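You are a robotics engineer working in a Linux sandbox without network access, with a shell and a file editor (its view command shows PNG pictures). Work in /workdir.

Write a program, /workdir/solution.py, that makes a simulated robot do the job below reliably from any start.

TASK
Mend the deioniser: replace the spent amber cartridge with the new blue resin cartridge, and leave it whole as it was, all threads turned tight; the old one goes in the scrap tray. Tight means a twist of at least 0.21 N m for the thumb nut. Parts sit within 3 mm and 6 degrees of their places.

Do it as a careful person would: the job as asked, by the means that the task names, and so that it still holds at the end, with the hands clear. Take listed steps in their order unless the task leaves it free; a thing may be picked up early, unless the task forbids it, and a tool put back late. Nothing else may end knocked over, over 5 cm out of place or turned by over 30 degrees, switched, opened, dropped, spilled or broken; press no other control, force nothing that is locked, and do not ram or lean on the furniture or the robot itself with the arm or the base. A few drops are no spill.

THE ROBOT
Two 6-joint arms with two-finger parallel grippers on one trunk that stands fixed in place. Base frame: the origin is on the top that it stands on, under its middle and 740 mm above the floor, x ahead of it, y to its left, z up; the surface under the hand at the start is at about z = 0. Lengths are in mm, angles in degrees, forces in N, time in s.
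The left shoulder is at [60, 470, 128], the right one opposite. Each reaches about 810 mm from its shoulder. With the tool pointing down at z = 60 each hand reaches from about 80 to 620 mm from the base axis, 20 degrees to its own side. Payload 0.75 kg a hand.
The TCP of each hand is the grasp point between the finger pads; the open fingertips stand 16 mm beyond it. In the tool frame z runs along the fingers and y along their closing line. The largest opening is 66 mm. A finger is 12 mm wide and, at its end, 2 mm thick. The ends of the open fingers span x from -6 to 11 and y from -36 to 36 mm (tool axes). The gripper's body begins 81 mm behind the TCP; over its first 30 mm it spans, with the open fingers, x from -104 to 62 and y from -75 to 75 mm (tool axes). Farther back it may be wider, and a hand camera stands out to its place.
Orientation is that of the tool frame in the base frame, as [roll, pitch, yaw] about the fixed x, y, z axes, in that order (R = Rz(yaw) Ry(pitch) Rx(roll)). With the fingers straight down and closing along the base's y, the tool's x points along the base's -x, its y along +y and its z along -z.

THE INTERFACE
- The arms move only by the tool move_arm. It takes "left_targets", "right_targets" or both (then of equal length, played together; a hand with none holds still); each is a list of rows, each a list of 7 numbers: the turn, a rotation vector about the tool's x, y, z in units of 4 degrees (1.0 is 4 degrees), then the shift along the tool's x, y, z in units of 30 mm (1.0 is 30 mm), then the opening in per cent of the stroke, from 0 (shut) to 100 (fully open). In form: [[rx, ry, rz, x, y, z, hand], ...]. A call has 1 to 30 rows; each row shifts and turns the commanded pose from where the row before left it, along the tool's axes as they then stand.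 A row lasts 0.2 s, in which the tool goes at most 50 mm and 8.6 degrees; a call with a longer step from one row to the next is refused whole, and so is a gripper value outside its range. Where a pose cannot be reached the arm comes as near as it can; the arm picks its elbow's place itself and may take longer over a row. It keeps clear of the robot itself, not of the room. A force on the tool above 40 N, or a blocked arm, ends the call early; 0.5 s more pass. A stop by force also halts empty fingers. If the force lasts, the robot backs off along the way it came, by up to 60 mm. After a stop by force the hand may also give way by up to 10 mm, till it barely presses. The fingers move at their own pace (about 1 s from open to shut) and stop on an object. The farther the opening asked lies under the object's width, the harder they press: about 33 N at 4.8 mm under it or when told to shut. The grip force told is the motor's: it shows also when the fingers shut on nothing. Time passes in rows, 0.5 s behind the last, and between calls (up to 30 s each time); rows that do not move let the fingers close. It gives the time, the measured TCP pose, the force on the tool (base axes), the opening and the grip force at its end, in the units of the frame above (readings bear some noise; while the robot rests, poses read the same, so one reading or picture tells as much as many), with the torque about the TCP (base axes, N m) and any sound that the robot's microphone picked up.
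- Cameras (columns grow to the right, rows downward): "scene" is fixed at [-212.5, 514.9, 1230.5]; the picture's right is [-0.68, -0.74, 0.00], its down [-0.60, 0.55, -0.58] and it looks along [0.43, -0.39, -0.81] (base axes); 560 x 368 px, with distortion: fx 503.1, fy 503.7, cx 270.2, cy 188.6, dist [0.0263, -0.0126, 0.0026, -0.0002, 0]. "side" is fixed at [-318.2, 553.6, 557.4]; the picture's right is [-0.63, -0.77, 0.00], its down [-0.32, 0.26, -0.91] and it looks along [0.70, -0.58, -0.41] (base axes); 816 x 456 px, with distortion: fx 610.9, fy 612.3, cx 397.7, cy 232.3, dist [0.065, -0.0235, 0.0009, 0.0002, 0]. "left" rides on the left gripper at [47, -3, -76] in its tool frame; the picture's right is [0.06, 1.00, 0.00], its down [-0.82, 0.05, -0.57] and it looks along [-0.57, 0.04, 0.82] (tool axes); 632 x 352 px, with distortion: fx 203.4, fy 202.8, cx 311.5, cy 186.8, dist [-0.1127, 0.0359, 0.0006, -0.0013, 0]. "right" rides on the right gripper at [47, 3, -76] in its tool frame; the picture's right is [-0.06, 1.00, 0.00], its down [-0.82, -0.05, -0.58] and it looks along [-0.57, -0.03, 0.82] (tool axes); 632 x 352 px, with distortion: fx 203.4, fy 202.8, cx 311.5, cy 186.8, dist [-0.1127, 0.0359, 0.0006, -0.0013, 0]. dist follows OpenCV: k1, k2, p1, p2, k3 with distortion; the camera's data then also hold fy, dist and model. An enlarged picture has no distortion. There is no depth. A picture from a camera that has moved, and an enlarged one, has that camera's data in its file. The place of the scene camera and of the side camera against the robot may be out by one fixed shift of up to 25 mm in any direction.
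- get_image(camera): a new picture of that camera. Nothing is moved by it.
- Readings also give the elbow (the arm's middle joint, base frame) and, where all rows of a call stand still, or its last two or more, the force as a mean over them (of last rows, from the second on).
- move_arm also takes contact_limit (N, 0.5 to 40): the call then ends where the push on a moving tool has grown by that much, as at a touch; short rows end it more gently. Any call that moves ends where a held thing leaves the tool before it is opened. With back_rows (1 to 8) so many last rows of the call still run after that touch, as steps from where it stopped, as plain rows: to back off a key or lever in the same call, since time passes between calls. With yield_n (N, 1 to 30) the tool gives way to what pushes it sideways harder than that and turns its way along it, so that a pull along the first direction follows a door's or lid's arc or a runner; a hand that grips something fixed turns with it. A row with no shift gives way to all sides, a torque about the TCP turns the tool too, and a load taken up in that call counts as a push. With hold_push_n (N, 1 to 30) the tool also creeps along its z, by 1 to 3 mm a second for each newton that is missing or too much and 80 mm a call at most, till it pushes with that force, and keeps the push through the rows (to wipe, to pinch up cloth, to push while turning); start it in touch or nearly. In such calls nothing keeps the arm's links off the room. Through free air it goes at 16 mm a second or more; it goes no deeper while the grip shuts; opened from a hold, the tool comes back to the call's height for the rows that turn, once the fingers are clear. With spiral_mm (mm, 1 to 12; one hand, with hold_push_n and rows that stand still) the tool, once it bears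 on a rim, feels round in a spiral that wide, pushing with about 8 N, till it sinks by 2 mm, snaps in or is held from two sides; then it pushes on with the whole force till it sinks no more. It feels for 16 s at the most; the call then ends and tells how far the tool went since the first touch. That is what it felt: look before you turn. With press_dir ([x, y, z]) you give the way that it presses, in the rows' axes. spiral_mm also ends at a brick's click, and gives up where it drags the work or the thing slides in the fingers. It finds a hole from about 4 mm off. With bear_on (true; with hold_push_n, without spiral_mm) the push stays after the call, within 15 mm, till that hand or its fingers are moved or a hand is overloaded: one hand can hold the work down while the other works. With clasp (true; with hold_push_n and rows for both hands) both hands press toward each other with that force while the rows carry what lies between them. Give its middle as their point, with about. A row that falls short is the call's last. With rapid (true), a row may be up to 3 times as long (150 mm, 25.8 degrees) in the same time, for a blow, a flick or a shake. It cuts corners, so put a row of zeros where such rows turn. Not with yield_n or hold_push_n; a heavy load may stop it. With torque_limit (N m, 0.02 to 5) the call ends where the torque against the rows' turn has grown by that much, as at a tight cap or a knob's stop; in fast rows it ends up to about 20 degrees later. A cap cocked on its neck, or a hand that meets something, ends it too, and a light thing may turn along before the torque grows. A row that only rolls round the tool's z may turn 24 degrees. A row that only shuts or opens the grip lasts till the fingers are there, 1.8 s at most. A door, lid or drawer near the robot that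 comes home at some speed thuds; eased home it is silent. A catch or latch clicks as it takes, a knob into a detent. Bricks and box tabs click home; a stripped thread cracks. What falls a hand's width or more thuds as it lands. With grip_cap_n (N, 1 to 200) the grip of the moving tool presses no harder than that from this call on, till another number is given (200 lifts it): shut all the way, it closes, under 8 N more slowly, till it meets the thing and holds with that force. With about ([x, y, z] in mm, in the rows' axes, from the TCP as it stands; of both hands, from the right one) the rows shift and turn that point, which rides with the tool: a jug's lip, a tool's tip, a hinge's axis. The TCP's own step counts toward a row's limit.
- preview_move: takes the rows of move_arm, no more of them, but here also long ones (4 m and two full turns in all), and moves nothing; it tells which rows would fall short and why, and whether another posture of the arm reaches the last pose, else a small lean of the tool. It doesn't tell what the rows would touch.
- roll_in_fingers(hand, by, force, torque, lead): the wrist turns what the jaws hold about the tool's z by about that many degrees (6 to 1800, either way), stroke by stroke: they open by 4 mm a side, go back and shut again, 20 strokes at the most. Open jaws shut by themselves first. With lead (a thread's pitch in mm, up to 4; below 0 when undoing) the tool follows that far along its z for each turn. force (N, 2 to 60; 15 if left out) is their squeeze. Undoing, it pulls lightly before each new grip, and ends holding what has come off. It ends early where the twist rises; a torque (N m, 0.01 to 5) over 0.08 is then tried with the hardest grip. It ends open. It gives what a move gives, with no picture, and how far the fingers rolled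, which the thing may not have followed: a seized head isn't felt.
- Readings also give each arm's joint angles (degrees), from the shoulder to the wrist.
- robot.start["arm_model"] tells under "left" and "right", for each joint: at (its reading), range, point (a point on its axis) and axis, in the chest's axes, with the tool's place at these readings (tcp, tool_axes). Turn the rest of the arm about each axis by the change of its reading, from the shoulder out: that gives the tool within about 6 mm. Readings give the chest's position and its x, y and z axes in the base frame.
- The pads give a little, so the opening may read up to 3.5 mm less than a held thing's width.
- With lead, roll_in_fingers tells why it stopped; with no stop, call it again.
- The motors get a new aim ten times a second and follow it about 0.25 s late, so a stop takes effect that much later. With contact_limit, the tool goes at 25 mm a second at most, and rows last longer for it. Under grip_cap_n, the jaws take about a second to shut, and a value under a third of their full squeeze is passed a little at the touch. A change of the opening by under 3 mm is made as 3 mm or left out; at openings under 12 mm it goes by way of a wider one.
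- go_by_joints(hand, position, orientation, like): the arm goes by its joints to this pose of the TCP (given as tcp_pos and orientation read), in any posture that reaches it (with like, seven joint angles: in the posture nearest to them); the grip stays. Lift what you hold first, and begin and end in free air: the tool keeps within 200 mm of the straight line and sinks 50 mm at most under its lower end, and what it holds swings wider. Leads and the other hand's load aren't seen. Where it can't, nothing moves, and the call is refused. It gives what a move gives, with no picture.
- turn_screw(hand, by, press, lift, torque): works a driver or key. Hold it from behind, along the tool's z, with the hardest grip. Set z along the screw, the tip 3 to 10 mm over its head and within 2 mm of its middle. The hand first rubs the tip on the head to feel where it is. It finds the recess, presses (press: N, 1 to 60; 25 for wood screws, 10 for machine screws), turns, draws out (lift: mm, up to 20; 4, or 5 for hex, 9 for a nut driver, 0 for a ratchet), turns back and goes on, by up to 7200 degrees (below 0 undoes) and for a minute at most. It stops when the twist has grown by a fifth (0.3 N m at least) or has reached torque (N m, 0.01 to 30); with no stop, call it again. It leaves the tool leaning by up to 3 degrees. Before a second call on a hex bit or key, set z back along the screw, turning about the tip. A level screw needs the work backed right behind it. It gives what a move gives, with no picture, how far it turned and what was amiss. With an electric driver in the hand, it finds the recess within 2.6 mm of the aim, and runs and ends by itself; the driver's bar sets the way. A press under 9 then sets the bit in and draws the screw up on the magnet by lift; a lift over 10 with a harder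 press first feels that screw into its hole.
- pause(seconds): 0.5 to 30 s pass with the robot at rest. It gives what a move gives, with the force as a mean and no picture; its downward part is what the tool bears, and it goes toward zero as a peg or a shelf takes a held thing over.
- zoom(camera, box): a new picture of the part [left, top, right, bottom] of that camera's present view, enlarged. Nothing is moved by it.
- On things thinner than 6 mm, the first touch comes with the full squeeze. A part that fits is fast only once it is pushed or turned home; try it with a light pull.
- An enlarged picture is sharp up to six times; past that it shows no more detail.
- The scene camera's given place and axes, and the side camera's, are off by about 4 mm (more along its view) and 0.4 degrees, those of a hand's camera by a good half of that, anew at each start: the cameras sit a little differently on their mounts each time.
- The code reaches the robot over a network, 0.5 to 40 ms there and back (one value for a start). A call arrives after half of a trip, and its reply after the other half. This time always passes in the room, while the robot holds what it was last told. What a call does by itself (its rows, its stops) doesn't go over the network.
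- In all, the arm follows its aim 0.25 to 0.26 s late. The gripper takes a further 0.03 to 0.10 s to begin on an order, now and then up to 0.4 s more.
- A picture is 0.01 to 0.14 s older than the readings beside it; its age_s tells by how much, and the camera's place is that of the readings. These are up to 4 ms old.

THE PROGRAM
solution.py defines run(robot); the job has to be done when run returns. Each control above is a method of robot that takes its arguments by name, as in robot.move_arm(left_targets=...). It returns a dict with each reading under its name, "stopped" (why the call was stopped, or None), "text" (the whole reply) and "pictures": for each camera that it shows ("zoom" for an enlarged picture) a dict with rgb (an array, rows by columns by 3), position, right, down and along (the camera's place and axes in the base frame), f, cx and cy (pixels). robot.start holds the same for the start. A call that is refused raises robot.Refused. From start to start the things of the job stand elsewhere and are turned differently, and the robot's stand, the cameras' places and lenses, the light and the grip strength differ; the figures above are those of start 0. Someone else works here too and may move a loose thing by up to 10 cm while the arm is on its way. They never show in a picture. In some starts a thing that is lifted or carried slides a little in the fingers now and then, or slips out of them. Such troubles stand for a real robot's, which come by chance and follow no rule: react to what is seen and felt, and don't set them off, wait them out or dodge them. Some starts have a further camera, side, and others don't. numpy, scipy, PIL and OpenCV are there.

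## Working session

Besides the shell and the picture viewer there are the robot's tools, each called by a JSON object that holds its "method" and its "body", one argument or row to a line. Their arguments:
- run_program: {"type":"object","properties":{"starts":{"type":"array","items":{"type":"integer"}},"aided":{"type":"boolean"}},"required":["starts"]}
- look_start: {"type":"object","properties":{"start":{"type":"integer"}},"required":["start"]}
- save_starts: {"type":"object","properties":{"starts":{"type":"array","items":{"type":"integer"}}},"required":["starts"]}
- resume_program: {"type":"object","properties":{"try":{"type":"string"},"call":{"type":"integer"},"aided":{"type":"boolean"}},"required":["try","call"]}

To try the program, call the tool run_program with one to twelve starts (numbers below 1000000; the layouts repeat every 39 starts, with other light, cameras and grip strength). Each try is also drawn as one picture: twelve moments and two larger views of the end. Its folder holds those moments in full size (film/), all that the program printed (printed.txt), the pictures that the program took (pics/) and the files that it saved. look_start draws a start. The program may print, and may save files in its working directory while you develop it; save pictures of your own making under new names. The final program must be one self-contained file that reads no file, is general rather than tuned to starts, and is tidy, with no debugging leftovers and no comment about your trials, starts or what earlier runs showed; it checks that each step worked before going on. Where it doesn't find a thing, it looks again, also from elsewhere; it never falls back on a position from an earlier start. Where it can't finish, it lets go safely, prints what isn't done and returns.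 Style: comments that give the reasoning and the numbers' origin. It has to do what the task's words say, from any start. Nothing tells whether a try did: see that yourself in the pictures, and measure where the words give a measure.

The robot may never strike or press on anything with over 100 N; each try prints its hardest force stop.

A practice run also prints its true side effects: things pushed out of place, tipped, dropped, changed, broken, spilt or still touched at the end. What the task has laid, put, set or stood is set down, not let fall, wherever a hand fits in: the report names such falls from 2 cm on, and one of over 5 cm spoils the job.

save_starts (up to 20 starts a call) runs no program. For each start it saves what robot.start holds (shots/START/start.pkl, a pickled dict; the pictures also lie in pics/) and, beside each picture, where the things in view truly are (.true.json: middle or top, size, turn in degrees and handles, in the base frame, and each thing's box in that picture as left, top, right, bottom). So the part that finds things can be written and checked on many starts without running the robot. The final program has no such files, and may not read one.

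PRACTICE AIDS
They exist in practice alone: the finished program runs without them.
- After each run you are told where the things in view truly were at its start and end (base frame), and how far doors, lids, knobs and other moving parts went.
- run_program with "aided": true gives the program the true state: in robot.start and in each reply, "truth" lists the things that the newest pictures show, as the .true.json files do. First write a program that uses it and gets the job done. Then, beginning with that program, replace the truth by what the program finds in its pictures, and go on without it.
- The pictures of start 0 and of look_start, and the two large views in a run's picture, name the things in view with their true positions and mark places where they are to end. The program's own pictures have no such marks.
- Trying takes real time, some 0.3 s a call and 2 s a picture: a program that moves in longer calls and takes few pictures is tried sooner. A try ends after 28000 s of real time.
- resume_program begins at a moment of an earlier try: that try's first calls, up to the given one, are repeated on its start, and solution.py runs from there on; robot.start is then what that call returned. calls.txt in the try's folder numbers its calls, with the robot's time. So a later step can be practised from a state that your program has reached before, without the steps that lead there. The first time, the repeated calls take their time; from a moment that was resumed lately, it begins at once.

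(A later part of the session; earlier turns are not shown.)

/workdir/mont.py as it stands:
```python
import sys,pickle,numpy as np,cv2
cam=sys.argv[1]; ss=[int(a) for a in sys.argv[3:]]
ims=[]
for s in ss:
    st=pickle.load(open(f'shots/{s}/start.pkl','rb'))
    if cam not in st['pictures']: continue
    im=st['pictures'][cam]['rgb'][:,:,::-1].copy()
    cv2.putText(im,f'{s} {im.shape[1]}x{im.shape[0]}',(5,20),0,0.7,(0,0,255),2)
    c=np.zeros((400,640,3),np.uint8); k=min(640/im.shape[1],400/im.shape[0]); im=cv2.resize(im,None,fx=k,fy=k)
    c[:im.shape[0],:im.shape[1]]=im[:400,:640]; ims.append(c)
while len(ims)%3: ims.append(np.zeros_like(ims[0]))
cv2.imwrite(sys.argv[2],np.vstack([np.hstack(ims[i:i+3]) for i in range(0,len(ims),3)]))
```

View /workdir/v/m1.png

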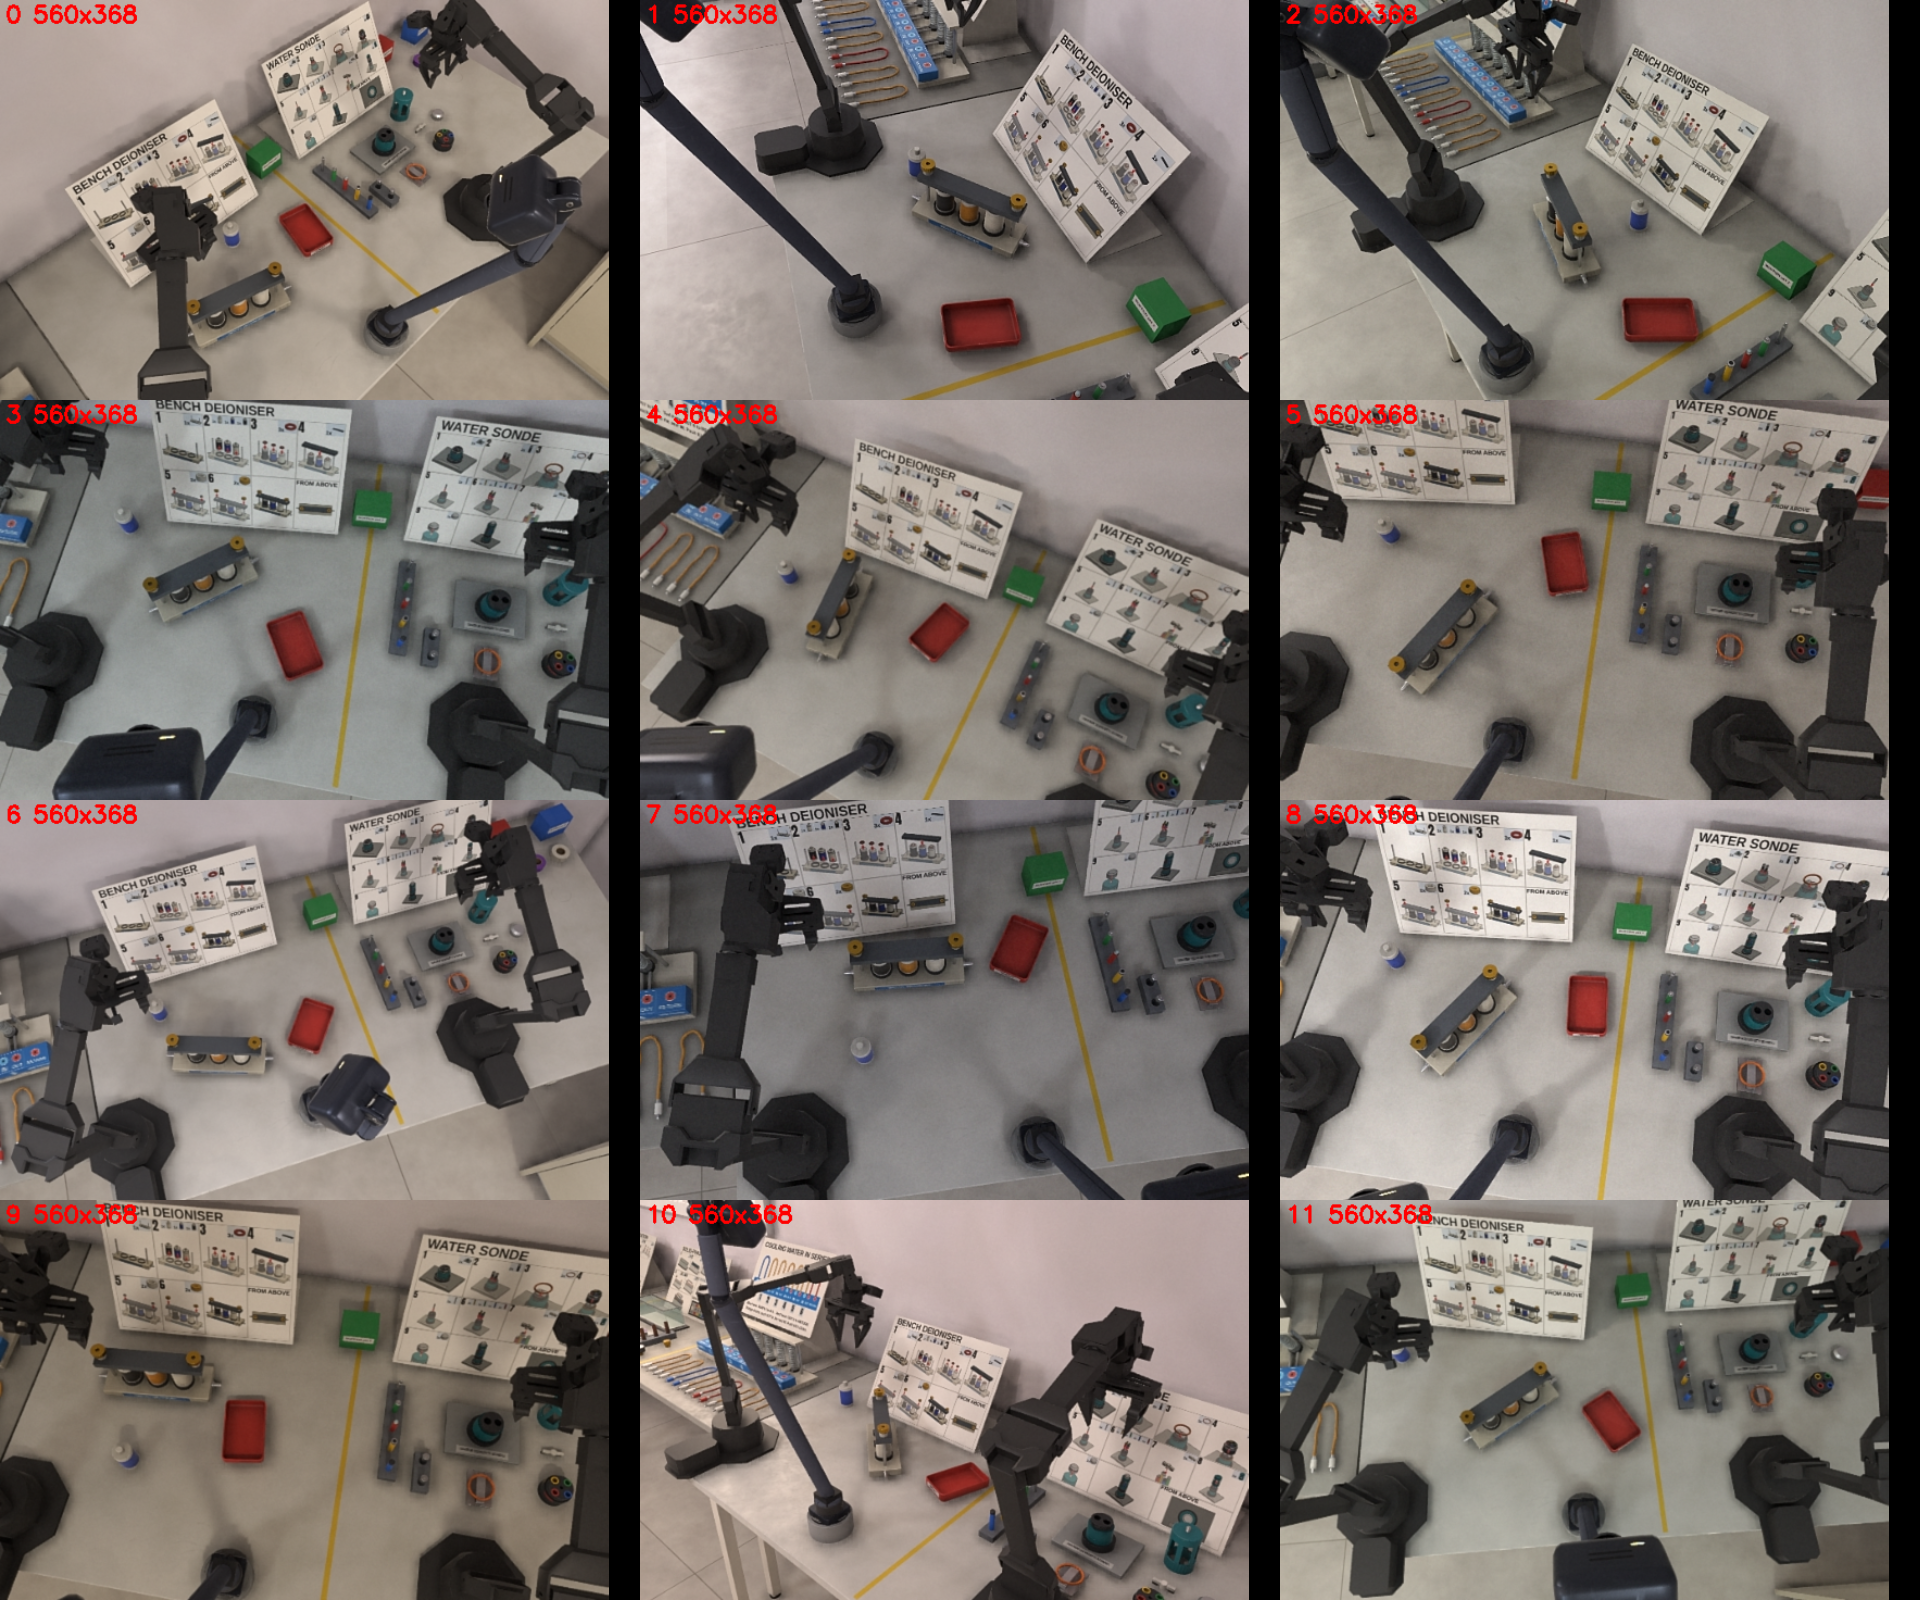

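```bash
cd /workdir; cat > solution.py <<'E'
import numpy as np, cv2, json
def proj(p,P):
    d=np.array(P,float)-p['position']
    return np.array([p['cx']+p['f']*(d@p['right'])/(d@p['along']),p['cy']+p['f']*(d@p['down'])/(d@p['along'])])
def run(robot):
    s=robot.start
    print(s['truth'])
    for cam in ['scene','side']:
        p=s['pictures'][cam]
        for P,r in [((620,170,150),260),((620,260,200),110),((620,80,200),110),((580,260,90),110),((580,80,90),110),((406,203,70),170),((227,318,42),70),((406,203,100),70),((406,303,100),60)]:
            c=proj(p,P); k=r*p['f']/np.linalg.norm(np.array(P)-p['position'])
            try:
                z=robot.zoom(camera=cam,box=[int(c[0]-k),int(c[1]-k*.7),int(c[0]+k),int(c[1]+k*.7)])
                print(z['text'], z['pictures']['zoom']['rgb'].shape, {k:v for k,v in z['pictures']['zoom'].items() if k!='rgb'})
            except robot.Refused as e: print(e)
E
```

```text
(no output)
```

{"method": "run_program", "body": {
  "starts": [7],
  "aided": true
}}

```text
start 7: the program ran to its end; ended at 0 s after 18 calls; force stops 0; side effects: none; picture: runs/003_start7/film.png
truly, at the start (base frame, mm): deioniser base middle [406.0, 203.0, 67.0], turned -93.0 degrees; carbon cartridge middle [409.0, 261.0, 64.0], turned -93.0 degrees; blue resin cartridge middle [227.0, 318.0, 42.0], turned -30.0 degrees; fine filter cartridge middle [402.0, 145.0, 64.0], turned -93.0 degrees; deioniser head middle [406.0, 203.0, 105.0], turned -93.0 degrees; pressure sleeve middle [411.0, 303.0, 118.0], turned -93.0 degrees; pressure sleeve middle [400.0, 103.0, 118.0], turned -93.0 degrees; thumb nut middle [411.0, 303.0, 131.0], turned -93.0 degrees; thumb nut middle [400.0, 103.0, 131.0], turned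 -93.0 degrees; spent amber cartridge middle [406.0, 203.0, 64.0], turned -93.0 degrees; spent tray top [419.0, -45.0, 4.0], turned -122.0 degrees; sealing ring middle [265.0, -430.0, 16.0], turned -90.0 degrees; sonde body middle [390.0, -430.0, 38.0], turned -90.0 degrees; seal rest middle [265.0, -430.0, 7.0], turned -90.0 degrees; leaflet middle [598.0, 295.0, 133.0], turned -90.0 degrees; battery middle [298.0, -305.0, 30.0], turned -90.0 degrees
truly, at the end (base frame, mm): deioniser base middle [406.0, 203.0, 67.0], turned -93.0 degrees; carbon cartridge middle [409.0, 261.0, 64.0], turned -93.0 degrees; blue resin cartridge middle [227.0, 318.0, 42.0], turned -30.0 degrees; fine filter cartridge middle [402.0, 145.0, 64.0], turned -93.0 degrees; deioniser head middle [406.0, 203.0, 105.0], turned -93.0 degrees; pressure sleeve middle [411.0, 303.0, 118.0], turned -93.0 degrees; pressure sleeve middle [400.0, 103.0, 118.0], turned -93.0 degrees; thumb nut middle [411.0, 303.0, 131.0], turned -93.0 degrees; thumb nut middle [400.0, 103.0, 131.0], turned -93.0 degrees; spent amber cartridge middle [406.0, 203.0, 64.0], turned -93.0 degrees; spent tray top [419.0, -45.0, 4.0], turned -122.0 degrees; sealing ring middle [265.0, -430.0, 16.0], turned -90.0 degrees; sonde body middle [390.0, -430.0, 38.0], turned -90.0 degrees; seal rest middle [265.0, -430.0, 7.0], turned -90.0 degrees; leaflet middle [598.0, 295.0, 133.0], turned -90.0 degrees; battery middle [298.0, -305.0, 30.0], turned -90.0 degrees
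1,  0.    ]), 'down': array([-0.119 ,  0.2128, -0.9698]), 'along': array([ 0.4733, -0.8465, -0.2438]), 'f': 1298.1, 'cx': 742.4, 'cy': 199.6, 'age_s': 0.074}
4.70 times; it has an f, cx and cy of its own (453, 816, 3) {'position': array([-81.7, 888.5, 416.9]), 'right': array([-0.8728, -0.4881,  0.    ]), 'down': array([-0.119 ,  0.2128, -0.9698]), 'along': array([ 0.4733, -0.8465, -0.2438]), 'f': 2868.2, 'cx': 1358.3, 'cy': 248.8, 'age_s': 0.094}
5.28 times; it has an f, cx and cy of its own (453, 816, 3) {'position': array([-81.7, 888.5, 416.9]), 'right': array([-0.8728, -0.4881,  0.    ]), 'down': array([-0.119 ,  0.2128, -0.9698]), 'along': array([ 0.4733, -0.8465, -0.2438]), 'f': 3228.1, 'cx': 1066.4, 'cy': 364.8, 'age_s': 0.081}
4.69 times; it has an f, cx and cy of its own (453, 816, 3) {'position': array([-81.7, 888.5, 416.9]), 'right': array([-0.8728, -0.4881,  0.    ]), 'down': array([-0.119 ,  0.2128, -0.9698]), 'along': array([ 0.4733, -0.8465, -0.2438]), 'f': 2865.7, 'cx': 1241.7, 'cy': -91.0, 'age_s': 0.078}
5.28 times; it has an f, cx and cy of its own (453, 816, 3) {'position': array([-81.7, 888.5, 416.9]), 'right': array([-0.8728, -0.4881,  0.    ]), 'down': array([-0.119 ,  0.2128, -0.9698]), 'along': array([ 0.4733, -0.8465, -0.2438]), 'f': 3228.1, 'cx': 956.5, 'cy': 33.0, 'age_s': 0.098}
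2.85 times; it has an f, cx and cy of its own (453, 816, 3) {'position': array([-81.7, 888.5, 416.9]), 'right': array([-0.8728, -0.4881,  0.    ]), 'down': array([-0.119 ,  0.2128, -0.9698]), 'along': array([ 0.4733, -0.8465, -0.2438]), 'f': 1742.4, 'cx': 585.4, 'cy': -27.5, 'age_s': 0.084}
5.75 times; it has an f, cx and cy of its own (453, 816, 3) {'position': array([-81.7, 888.5, 416.9]), 'right': array([-0.8728, -0.4881,  0.    ]), 'down': array([-0.119 ,  0.2128, -0.9698]), 'along': array([ 0.4733, -0.8465, -0.2438]), 'f': 3515.4, 'cx': 366.2, 'cy': -764.3, 'age_s': 0.071}
6.89 times; it has an f, cx and cy of its own (453, 816, 3) {'position': array([-81.7, 888.5, 416.9]), 'right': array([-0.8728, -0.4881,  0.    ]), 'down': array([-0.119 ,  0.2128, -0.9698]), 'along': array([ 0.4733, -0.8465, -0.2438]), 'f': 4208.1, 'cx': 842.0, 'cy': -258.7, 'age_s': 0.091}
7.22 times; it has an f, cx and cy of its own (453, 816, 3) {'position': array([-81.7, 888.5, 416.9]), 'right': array([-0.8728, -0.4881,  0.    ]), 'down': array([-0.119 ,  0.2128, -0.9698]), 'along': array([ 0.4733, -0.8465, -0.2438]), 'f': 4410.3, 'cx': 1178.6, 'cy': -449.2, 'age_s': 0.088}
```

```bash
cd /workdir; ls runs/003_start7 runs/003_start7/*/; head -c 2500 runs/003_start7/printed.txt; cat > grid.py <<'E'
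import sys,cv2,numpy as np
# grid.py out ncols cellw files...
out=sys.argv[1]; n=int(sys.argv[2]); w=int(sys.argv[3]); fs=sys.argv[4:]
ims=[]
for f in fs:
    im=cv2.imread(f); im=cv2.resize(im,(w,int(im.shape[0]*w/im.shape[1])),interpolation=cv2.INTER_AREA if w<im.shape[1] else cv2.INTER_CUBIC)
    cv2.putText(im,'/'.join(f.split('/')[-3::2])[-34:],(3,14),0,0.45,(0,0,255),1); ims.append(im)
h=max(i.shape[0] for i in ims)
ims=[np.vstack([i,np.zeros((h-i.shape[0],w,3),np.uint8)]) for i in ims]
while len(ims)%n: ims.append(np.zeros_like(ims[0]))
cv2.imwrite(out,np.vstack([np.hstack(ims[i:i+n]) for i in range(0,len(ims),n)]))
E
python3 grid.py v/g.png 3 640 $(ls runs/003_start7/pics/*zoom*.png | head -18)
```

```text
runs/003_start7:
calls.txt
film
film.png
pics
printed.txt
solution.py

runs/003_start7/film/:
00_0s.png
01_0s.png
02_0s.png
03_0s.png
04_0s.png
05_0s.png
06_0s.png
07_0s.png
08_0s.png
09_0s.png
10_0s.png
11_0s.png

runs/003_start7/pics/:
000_left.json
000_left.png
000_right.json
000_right.png
000_scene.json
000_scene.png
000_side.json
000_side.png
001_zoom.json
001_zoom.png
002_zoom.json
002_zoom.png
003_zoom.json
003_zoom.png
004_zoom.json
004_zoom.png
005_zoom.json
005_zoom.png
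006_zoom.json
006_zoom.png
007_zoom.json
007_zoom.png
008_zoom.json
008_zoom.png
009_zoom.json
009_zoom.png
010_zoom.json
010_zoom.png
011_zoom.json
011_zoom.png
012_zoom.json
012_zoom.png
013_zoom.json
013_zoom.png
014_zoom.json
014_zoom.png
015_zoom.json
015_zoom.png
[{'name': 'deioniser base', 'centre': [406.0, 203.0, 67.0], 'size': [282.0, 84.0, 134.0], 'yaw': -93.0, 'tilt': 0, 'foot_top_z': [0.0, 134.0]}, {'name': 'carbon cartridge', 'centre': [409.0, 261.0, 64.0], 'size': [40.0, 40.0, 84.0], 'yaw': -93.0, 'tilt': 0, 'foot_top_z': [22.0, 106.0]}, {'name': 'blue resin cartridge', 'centre': [227.0, 318.0, 42.0], 'size': [40.0, 40.0, 84.0], 'yaw': -30.0, 'tilt': 0, 'foot_top_z': [0.0, 84.0]}, {'name': 'fine filter cartridge', 'centre': [402.0, 145.0, 64.0], 'size': [40.0, 40.0, 84.0], 'yaw': -93.0, 'tilt': 0, 'foot_top_z': [22.0, 106.0]}, {'name': 'deioniser head', 'centre': [406.0, 203.0, 105.0], 'size': [230.0, 42.0, 16.0], 'yaw': -93.0, 'tilt': 0, 'foot_top_z': [97.0, 113.0]}, {'name': 'pressure sleeve', 'centre': [411.0, 303.0, 118.0], 'size': [19.0, 19.0, 10.0], 'yaw': -93.0, 'tilt': 0, 'foot_top_z': [113.0, 123.0]}, {'name': 'pressure sleeve', 'centre': [400.0, 103.0, 118.0], 'size': [19.0, 19.0, 10.0], 'yaw': -93.0, 'tilt': 0, 'foot_top_z': [113.0, 123.0]}, {'name': 'thumb nut', 'centre': [411.0, 303.0, 131.0], 'size': [29.0, 29.0, 16.0], 'yaw': -93.0, 'tilt': 0, 'foot_top_z': [123.0, 139.0]}, {'name': 'thumb nut', 'centre': [400.0, 103.0, 131.0], 'size': [29.0, 29.0, 16.0], 'yaw': -93.0, 'tilt': 0, 'foot_top_z': [123.0, 139.0]}, {'name': 'spent amber cartridge', 'centre': [406.0, 203.0, 64.0], 'size': [40.0, 40.0, 84.0], 'yaw': -93.0, 'tilt': 0, 'foot_top_z': [22.0, 106.0]}, {'name': 'spent tray', 'top': [419.0, -45.0, 4.0], 'size': [84.0, 134.0], 'yaw': -122.0},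 {'name': 'sealing ring', 'centre': [265.0, -430.0, 16.0], 'size': [53.0, 53.0, 4.0], 'yaw': -90.0, 'tilt': 0, 'foot_top_z': [14.0, 18.0]}, {'name': 'sonde body', 'centre': [390.0, -430.0, 38.0], 'size': [160.0, 120.0, 76.0], 'yaw': -90.0, 'tilt': 0, 'foot_top_z': [0.0, 76.0]}, {'name': 'seal rest', 'centre': [265.0, -430.0, 7.0], 'size': [52.0, 76.0, 14.0], 'yaw': -90.0, 'tilt': 0, 'foot_top_z': [0.0, 14.0]}, {'name': 'leaflet', 'centre': [598.0, 295.0, 133.0], 'size': [420.0, 193.0, 265.0], 'yaw': -90.0, 'tilt': 0, 'foot_top_z': [0.0, 265.0]}, {'name': 'battery', 'centre': [298.0, -305.0, 30.0], 'size': [14.0, 14.0, 50.0], 'yaw': -90.0, 'tilt': 0, 'foot_top_z': [5.0, 55.0]}]
-38 is not a number from 0 to 368
-5 is not a number from 0 to 368
-13 is not a number from 0 to 368
5.87 times; it has an f, cx and cy of its own (369, 560, 3) {'position': array([ -80.5,  220.9, 1114. ]), 'right': array([-0.1301, -0.9915,  0.    ]), 'down': array([-0.9354,  0.12
```

View /workdir/v/g.png

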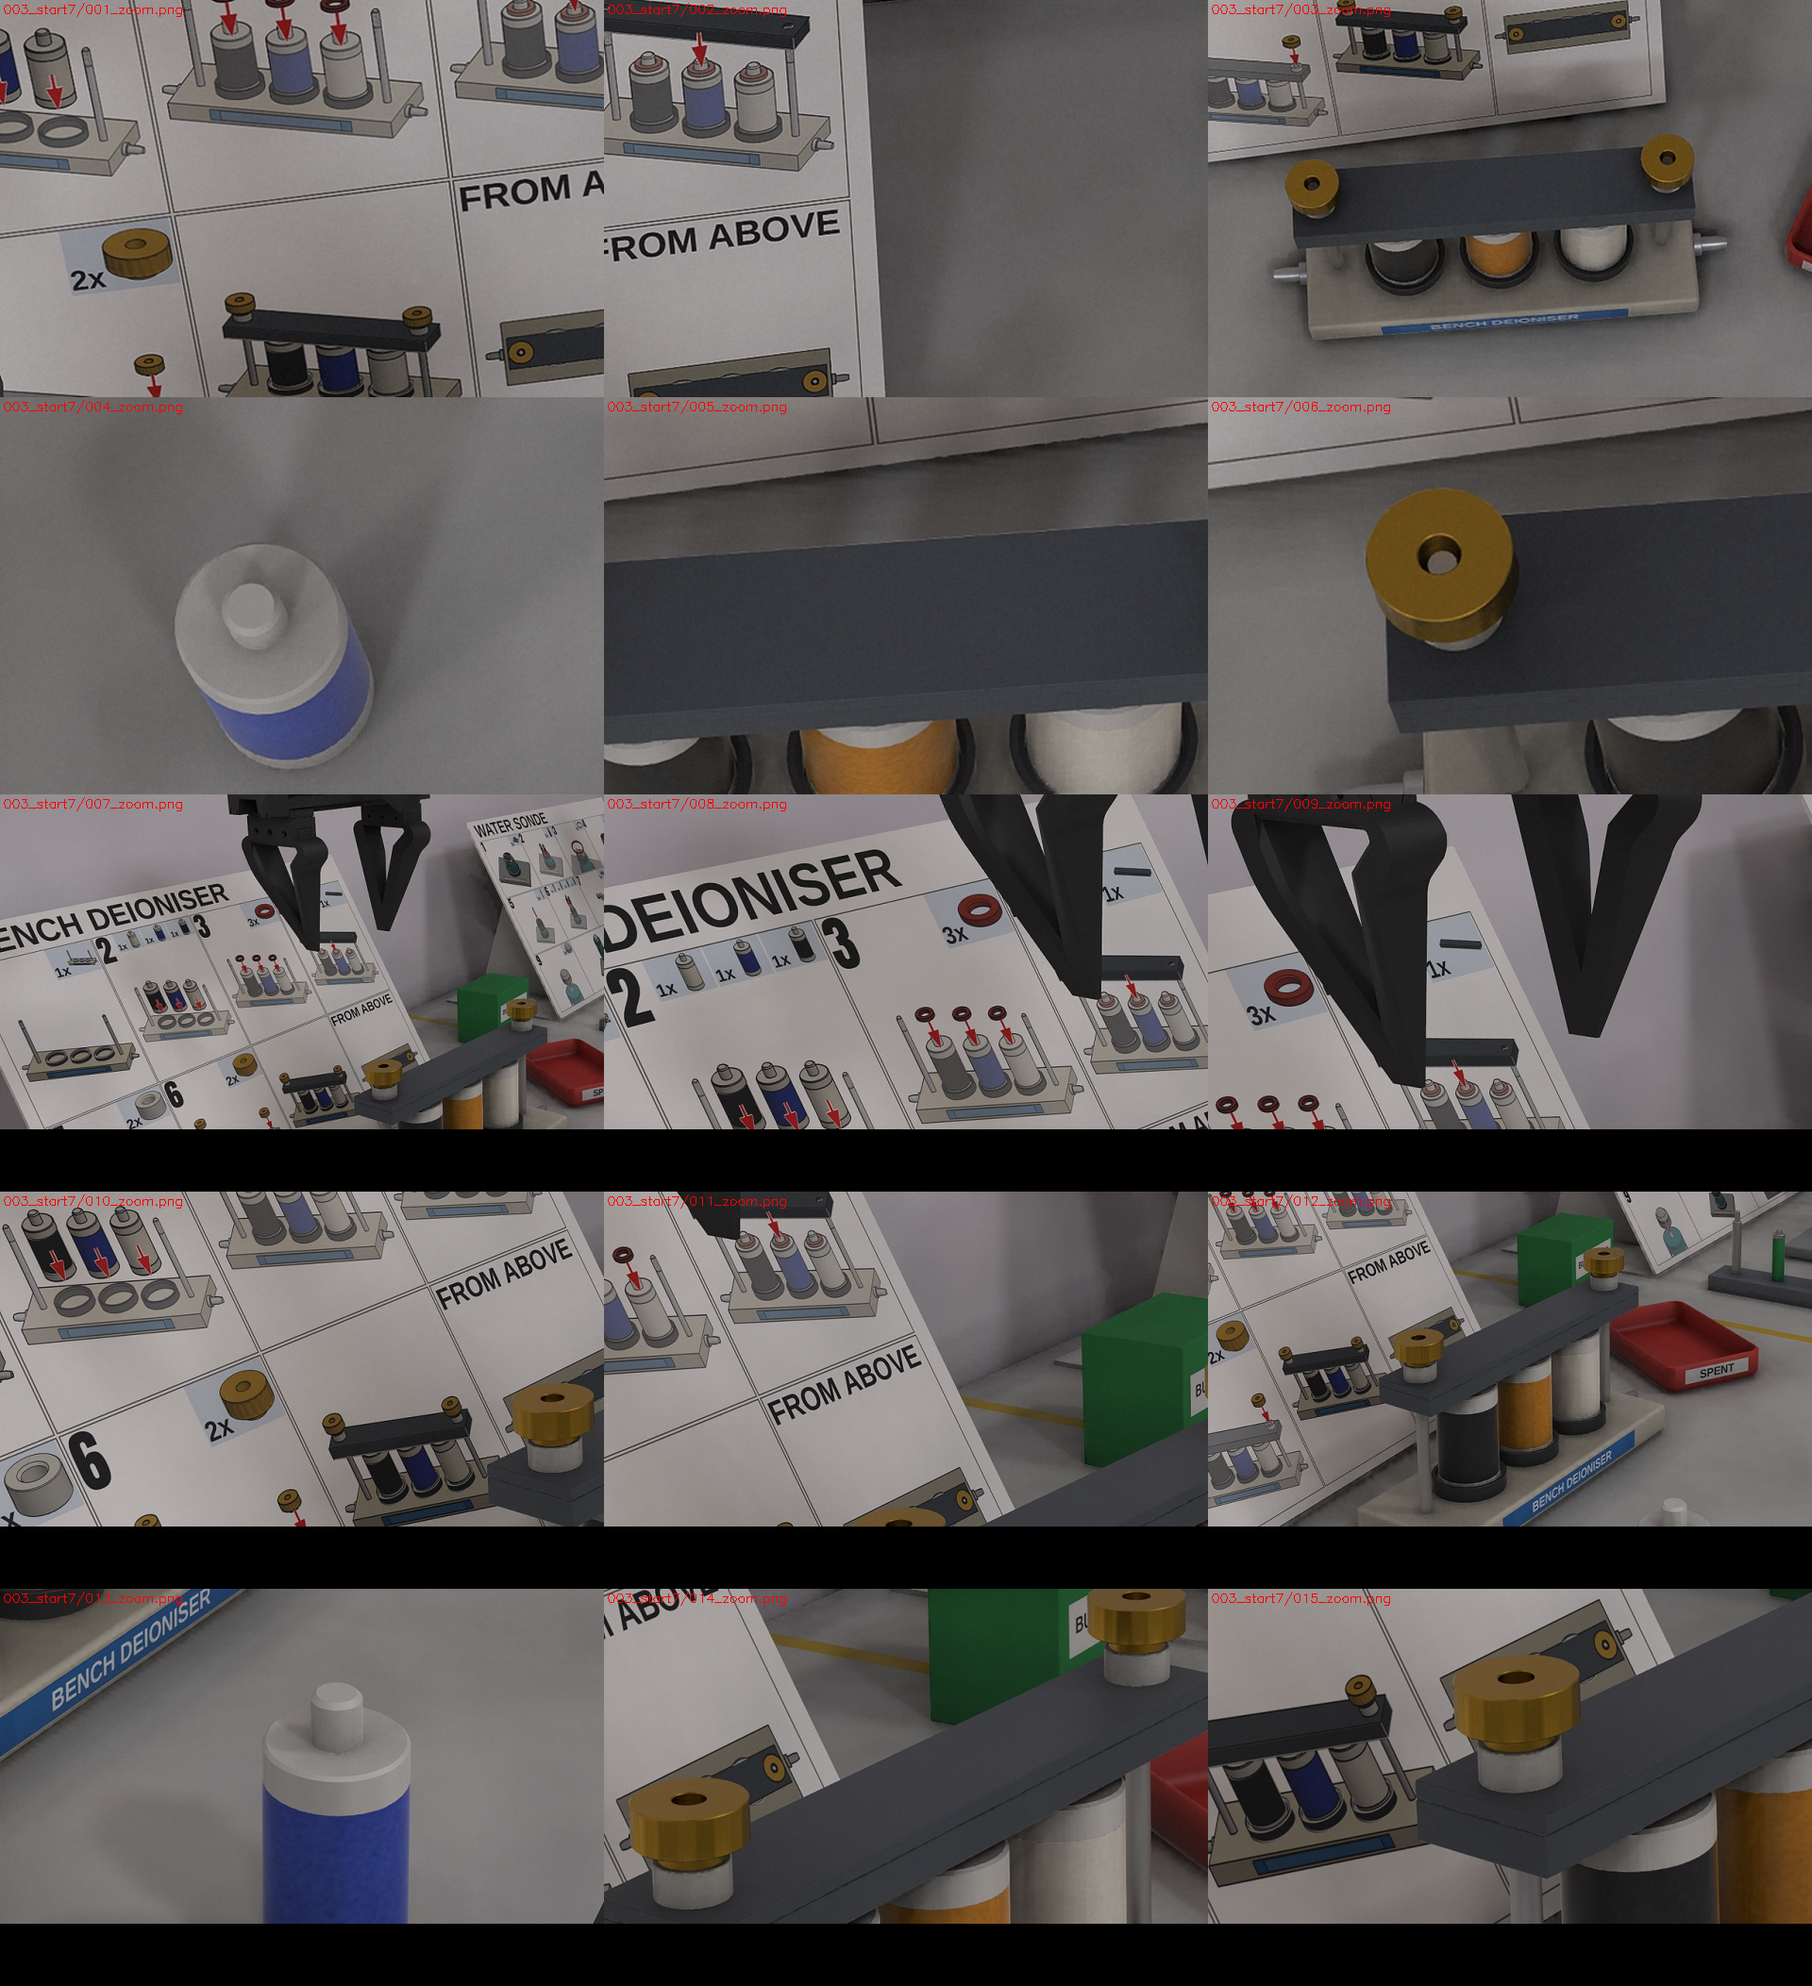

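```bash
cd /workdir; grep -ho '{"name": "cartridge seal[^}]*}' shots/22/pics/*.true.json; grep -ho '{"name": "leaflet[^}]*}' shots/*/pics/*.true.json; grep -ho '{"name": "s[cp][a-z]* tray[^}]*}' shots/{16,33}/pics/*.true.json; python3 mont.py scene v/m1.png 16 33 23 27 30 31 18 19 37 29 24 13; cat runs/003_start7/calls.txt | head
```

```text
{"name": "cartridge seal", "centre": [170.0, 221.0, 94.0], "size": [27.0, 27.0, 5.0], "yaw": -51.0, "tilt": 0, "foot_top_z": [92.0, 97.0]}
{"name": "cartridge seal", "centre": [170.0, 221.0, 94.0], "size": [27.0, 27.0, 5.0], "yaw": -51.0, "tilt": 0, "foot_top_z": [92.0, 97.0]}
{"name": "cartridge seal", "centre": [170.0, 221.0, 94.0], "size": [27.0, 27.0, 5.0], "yaw": -51.0, "tilt": 0, "foot_top_z": [92.0, 97.0]}
{"name": "cartridge seal", "centre": [170.0, 221.0, 94.0], "size": [27.0, 27.0, 5.0], "yaw": -51.0, "tilt": 0, "foot_top_z": [92.0, 97.0], "box": [234, 301, 249, 303]}
{"name": "leaflet", "centre": [541.0, 150.0, 133.0], "size": [420.0, 193.0, 265.0], "yaw": -89.0, "tilt": 0, "foot_top_z": [0.0, 265.0], "box": [107, 150, 356, 346]}
{"name": "leaflet", "centre": [541.0, 150.0, 133.0], "size": [420.0, 193.0, 265.0], "yaw": -89.0, "tilt": 0, "foot_top_z": [0.0, 265.0], "box": [492, 121, 805, 309]}
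{"name": "leaflet", "centre": [541.0, 150.0, 133.0], "size": [420.0, 193.0, 265.0], "yaw": -89.0, "tilt": 0, "foot_top_z": [0.0, 265.0], "box": [209, 106, 341, 234]}
{"name": "leaflet", "centre": [541.0, 150.0, 133.0], "size": [420.0, 193.0, 265.0], "yaw": -89.0, "tilt": 0, "foot_top_z": [0.0, 265.0], "box": [93, 122, 331, 396]}
{"name": "leaflet", "centre": [569.0, 199.0, 133.0], "size": [420.0, 193.0, 265.0], "yaw": -91.0, "tilt": 0, "foot_top_z": [0.0, 265.0], "box": [157, 186, 432, 374]}
{"name": "leaflet", "centre": [569.0, 199.0, 133.0], "size": [420.0, 193.0, 265.0], "yaw": -91.0, "tilt": 0, "foot_top_z": [0.0, 265.0], "box": [329, 178, 532, 357]}
{"name": "leaflet", "centre": [569.0, 199.0, 133.0], "size": [420.0, 193.0, 265.0], "yaw": -91.0, "tilt": 0, "foot_top_z": [0.0, 265.0], "box": [220, 39, 389, 190]}
{"name": "leaflet", "centre": [569.0, 199.0, 133.0], "size": [420.0, 193.0, 265.0], "yaw": -91.0, "tilt": 0, "foot_top_z": [0.0, 265.0], "box": [403, 123, 646, 358]}
{"name": "leaflet", "centre": [474.0, 270.0, 133.0], "size": [420.0, 193.0, 265.0], "yaw": -90.0, "tilt": 0, "foot_top_z": [0.0, 265.0], "box": [102, 135, 380, 310]}
{"name": "leaflet", "centre": [474.0, 270.0, 133.0], "size": [420.0, 193.0, 265.0], "yaw": -90.0, "tilt": 0, "foot_top_z": [0.0, 265.0], "box": [551, 73, 802, 187]}
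{"name": "leaflet", "centre": [474.0, 270.0, 133.0], "size": [420.0, 193.0, 265.0], "yaw": -90.0, "tilt": 0, "foot_top_z": [0.0, 265.0], "box": [68, 73, 237, 186]}
{"name": "leaflet", "centre": [474.0, 270.0, 133.0], "size": [420.0, 193.0, 265.0], "yaw": -90.0, "tilt": 0, "foot_top_z": [0.0, 265.0], "box": [11, 158, 332, 472]}
{"name": "leaflet", "centre": [530.0, 181.0, 133.0], "size": [420.0, 193.0, 265.0], "yaw": -92.0, "tilt": 0, "foot_top_z": [0.0, 265.0], "box": [102, 132, 395, 337]}
{"name": "leaflet", "centre": [530.0, 181.0, 133.0], "size": [420.0, 193.0, 265.0], "yaw": -92.0, "tilt": 0, "foot_top_z": [0.0, 265.0], "box": [328, 153, 553, 346]}
{"name": "leaflet", "centre": [530.0, 181.0, 133.0], "size": [420.0, 193.0, 265.0], "yaw": -92.0, "tilt": 0, "foot_top_z": [0.0, 265.0], "box": [150, -2, 369, 130]}
{"name": "leaflet", "centre": [530.0, 181.0, 133.0], "size": [420.0, 193.0, 265.0], "yaw": -92.0, "tilt": 0, "foot_top_z": [0.0, 265.0], "box": [445, 153, 636, 351]}
{"name": "leaflet", "centre": [547.0, 291.0, 133.0], "size": [420.0, 193.0, 265.0], "yaw": -92.0, "tilt": 0, "foot_top_z": [0.0, 265.0], "box": [99, 149, 355, 344]}
{"name": "leaflet", "centre": [547.0, 291.0, 133.0], "size": [420.0, 193.0, 265.0], "yaw": -92.0, "tilt": 0, "foot_top_z": [0.0, 265.0], "box": [540, 138, 788, 193]}
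{"name": "leaflet", "centre": [547.0, 291.0, 133.0], "size": [420.0, 193.0, 265.0], "yaw": -92.0, "tilt": 0, "foot_top_z": [0.0, 265.0], "box": [264, 64, 418, 236]}
{"name": "leaflet", "centre": [547.0, 291.0, 133.0], "size": [420.0, 193.0, 265.0], "yaw": -92.0, "tilt": 0, "foot_top_z": [0.0, 265.0], "box": [126, 178, 337, 382]}
{"name": "leaflet", "centre": [598.0, 295.0, 133.0], "size": [420.0, 193.0, 265.0], "yaw": -90.0, "tilt": 0, "foot_top_z": [0.0, 265.0], "box": [113, 161, 382, 340]}
{"name": "leaflet", "centre": [598.0, 295.0, 133.0], "size": [420.0, 193.0, 265.0], "yaw": -90.0, "tilt": 0, "foot_top_z": [0.0, 265.0], "box": [550, 137, 788, 197]}
{"name": "leaflet", "centre": [598.0, 295.0, 133.0], "size": [420.0, 193.0, 265.0], "yaw": -90.0, "tilt": 0, "foot_top_z": [0.0, 265.0], "box": [80, -3, 290, 134]}
{"name": "leaflet", "centre": [598.0, 295.0, 133.0], "size": [420.0, 193.0, 265.0], "yaw": -90.0, "tilt": 0, "foot_top_z": [0.0, 265.0], "box": [-4, 175, 321, 471]}
{"name": "spent tray", "top": [408.0, -86.0, 4.0], "size": [84.0, 134.0], "yaw": -89.0}
{"name": "scrap tray", "centre": [408.0, -86.0, 12.0], "size": [90.0, 140.0, 24.0], "yaw": -89.0, "tilt": 0, "foot_top_z": [0.0, 24.0], "box": [139, 123, 194, 162]}
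{"name": "spent tray", "top": [408.0, -86.0, 4.0], "size": [84.0, 134.0], "yaw": -89.0}
{"name": "scrap tray", "centre": [408.0, -86.0, 12.0], "size": [90.0, 140.0, 24.0], "yaw": -89.0, "tilt": 0, "foot_top_z": [0.0, 24.0], "box": [271, 116, 324, 188]}
{"name": "spent tray", "top": [408.0, -86.0, 4.0], "size": [84.0, 134.0], "yaw": -89.0}
{"name": "scrap tray", "centre": [408.0, -86.0, 12.0], "size": [90.0, 140.0, 24.0], "yaw": -89.0, "tilt": 0, "foot_top_z": [0.0, 24.0], "box": [342, 223, 375, 256]}
{"name": "spent tray", "top": [408.0, -86.0, 4.0], "size": [84.0, 134.0], "yaw": -89.0}
{"name": "scrap tray", "centre": [408.0, -86.0, 12.0], "size": [90.0, 140.0, 24.0], "yaw": -89.0, "tilt": 0, "foot_top_z": [0.0, 24.0], "box": [519, 353, 647, 438]}
{"name": "spent tray", "top": [182.0, -98.0, 4.0], "size": [84.0, 134.0], "yaw": -83.0}
{"name": "scrap tray", "centre": [182.0, -98.0, 12.0], "size": [90.0, 140.0, 24.0], "yaw": -83.0, "tilt": 0, "foot_top_z": [0.0, 24.0], "box": [-61, -69, 100, 12]}
{"name": "spent tray", "top": [182.0, -98.0, 4.0], "size": [84.0, 134.0], "yaw": -83.0}
{"name": "scrap tray", "centre": [182.0, -98.0, 12.0], "size": [90.0, 140.0, 24.0], "yaw": -83.0, "tilt": 0, "foot_top_z": [0.0, 24.0], "box": [216, -23, 309, 78]}
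{"name": "spent tray", "top": [182.0, -98.0, 4.0], "size": [84.0, 134.0], "yaw": -83.0}
{"name": "scrap tray", "centre": [182.0, -98.0, 12.0], "size": [90.0, 140.0, 24.0], "yaw": -83.0, "tilt": 0, "foot_top_z": [0.0, 24.0], "box": [342, 208, 392, 279]}
{"name": "spent tray", "top": [182.0, -98.0, 4.0], "size": [84.0, 134.0], "yaw": -83.0}
{"name": "scrap tray", "centre": [182.0, -98.0, 12.0], "size": [90.0, 140.0, 24.0], "yaw": -83.0, "tilt": 0, "foot_top_z": [0.0, 24.0], "box": [408, 368, 541, 447]}
1 0.1 s zoom
2 0.1 s zoom
3 0.1 s zoom
4 0.1 s zoom
5 0.2 s zoom
6 0.2 s zoom
7 0.2 s zoom
8 0.2 s zoom
9 0.2 s zoom
10 0.3 s zoom
```

View /workdir/v/m1.png

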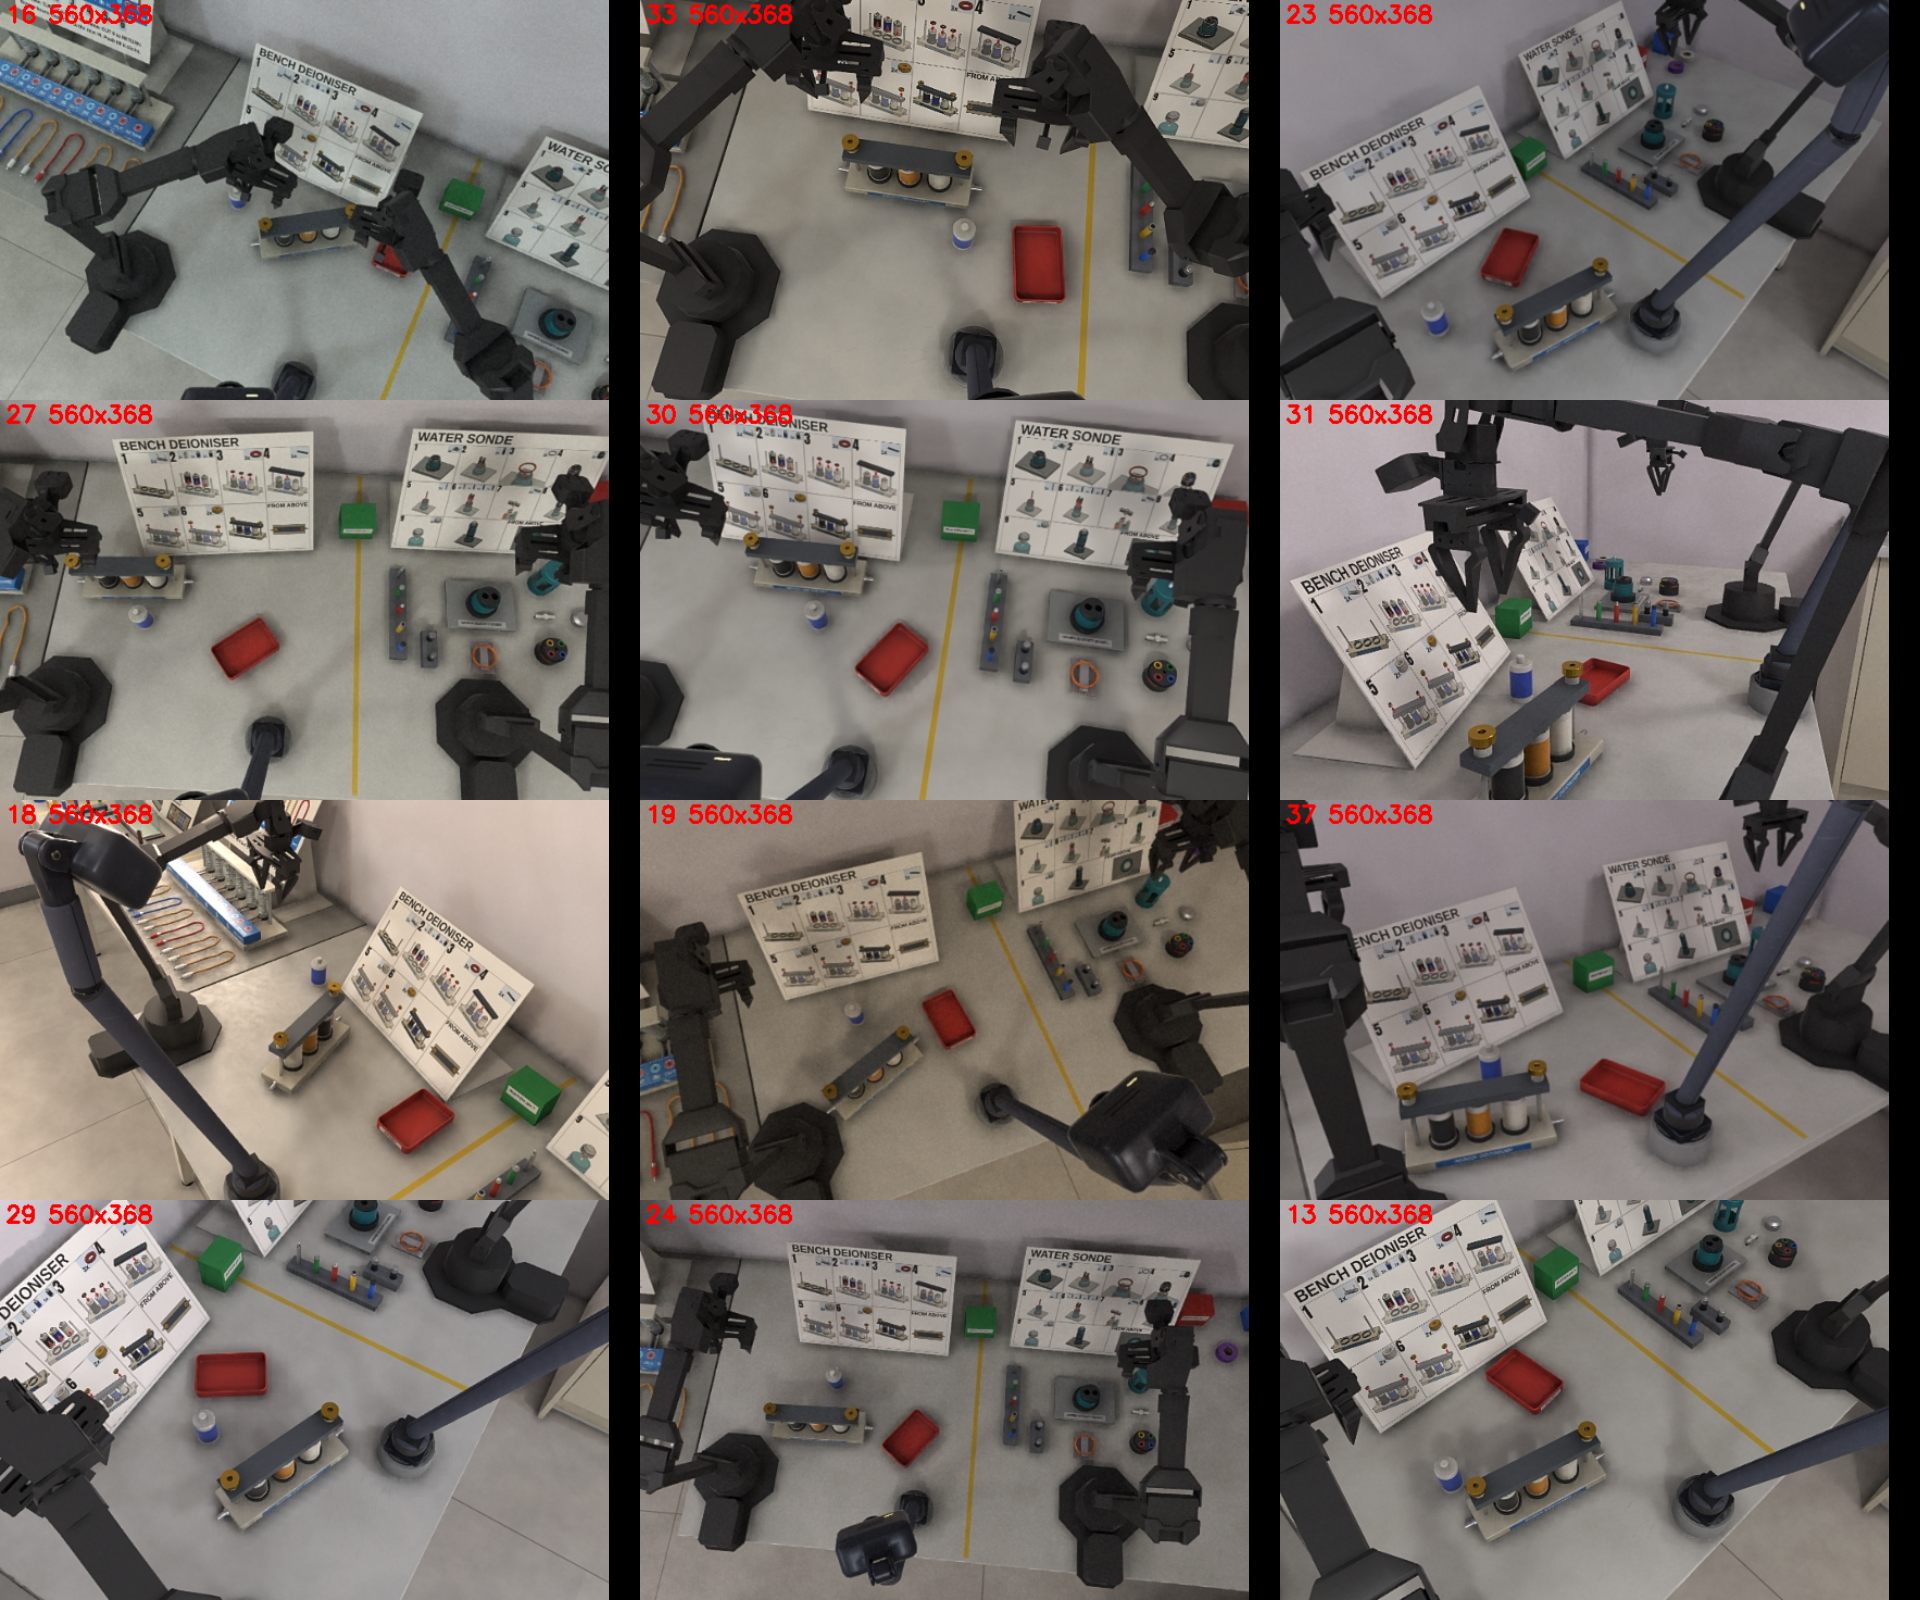

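```bash
cd /workdir; cat > solution.py <<'E'
import numpy as np, cv2, json, time, os, sys
from scipy.spatial.transform import Rotation as Rot
np.set_printoptions(precision=2,suppress=True,linewidth=200)
def pose(r): return np.array(r['left_tcp_pos'],float), Rot.from_euler('xyz',r['left_orientation'],degrees=True).as_matrix()
def run(robot):
    print(os.getcwd(), os.path.exists('/workdir/grid.py'), sys.version, [a for a in dir(robot) if a[0]!='_'])
    r=robot.start
    def mv(rows,**k):
        t=time.time()
        r=robot.move_arm(left_targets=rows,**k)
        print(len(rows),np.array(rows).sum(0)[:6]*[4,4,4,30,30,30],'->',r['t'],r['left_tcp_pos'],r['left_orientation'],r['left_wrist_force'],r['left_wrist_torque'],r['left_grip_width'],r['stopped'],list(r['pictures']),round(time.time()-t,2))
        return r
    print(r['left_tcp_pos'],r['left_orientation'])
    r=mv([[0,0,0,0,0,0,100]]); print(r['text']); print(r.keys())
    for i in range(2): mv([[0,0,0,0,0,0,100]])
    mv([[0,0,0,0,-82/90,1,100]]*3)
    for i in range(2): mv([[0,0,0,0,0,0,100]])
    for ax in (3,4,5):
        for sg in (1,-1):
            for i in range(8):
                row=[0,0,0,0,0,0,100]; row[ax]=sg/30; mv([row])
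    r=robot.get_image(camera='left'); print(r['text'],r.keys())
    r=robot.zoom(camera='left',box=[158,0,474,176]); print(r['text'],r.keys())
    mv([[0,0,0,0,0,0,0]])
    r=robot.get_image(camera='left')
    r=robot.zoom(camera='left',box=[258,130,364,190])
    mv([[0,0,0,0,0,0,50]])
    r=robot.get_image(camera='left')
    print(robot.preview_move(left_targets=[[0,0,0,0,-10,0,100],[0,0,0,0,-10,0,100]]))
E
```

```text
(no output)
```

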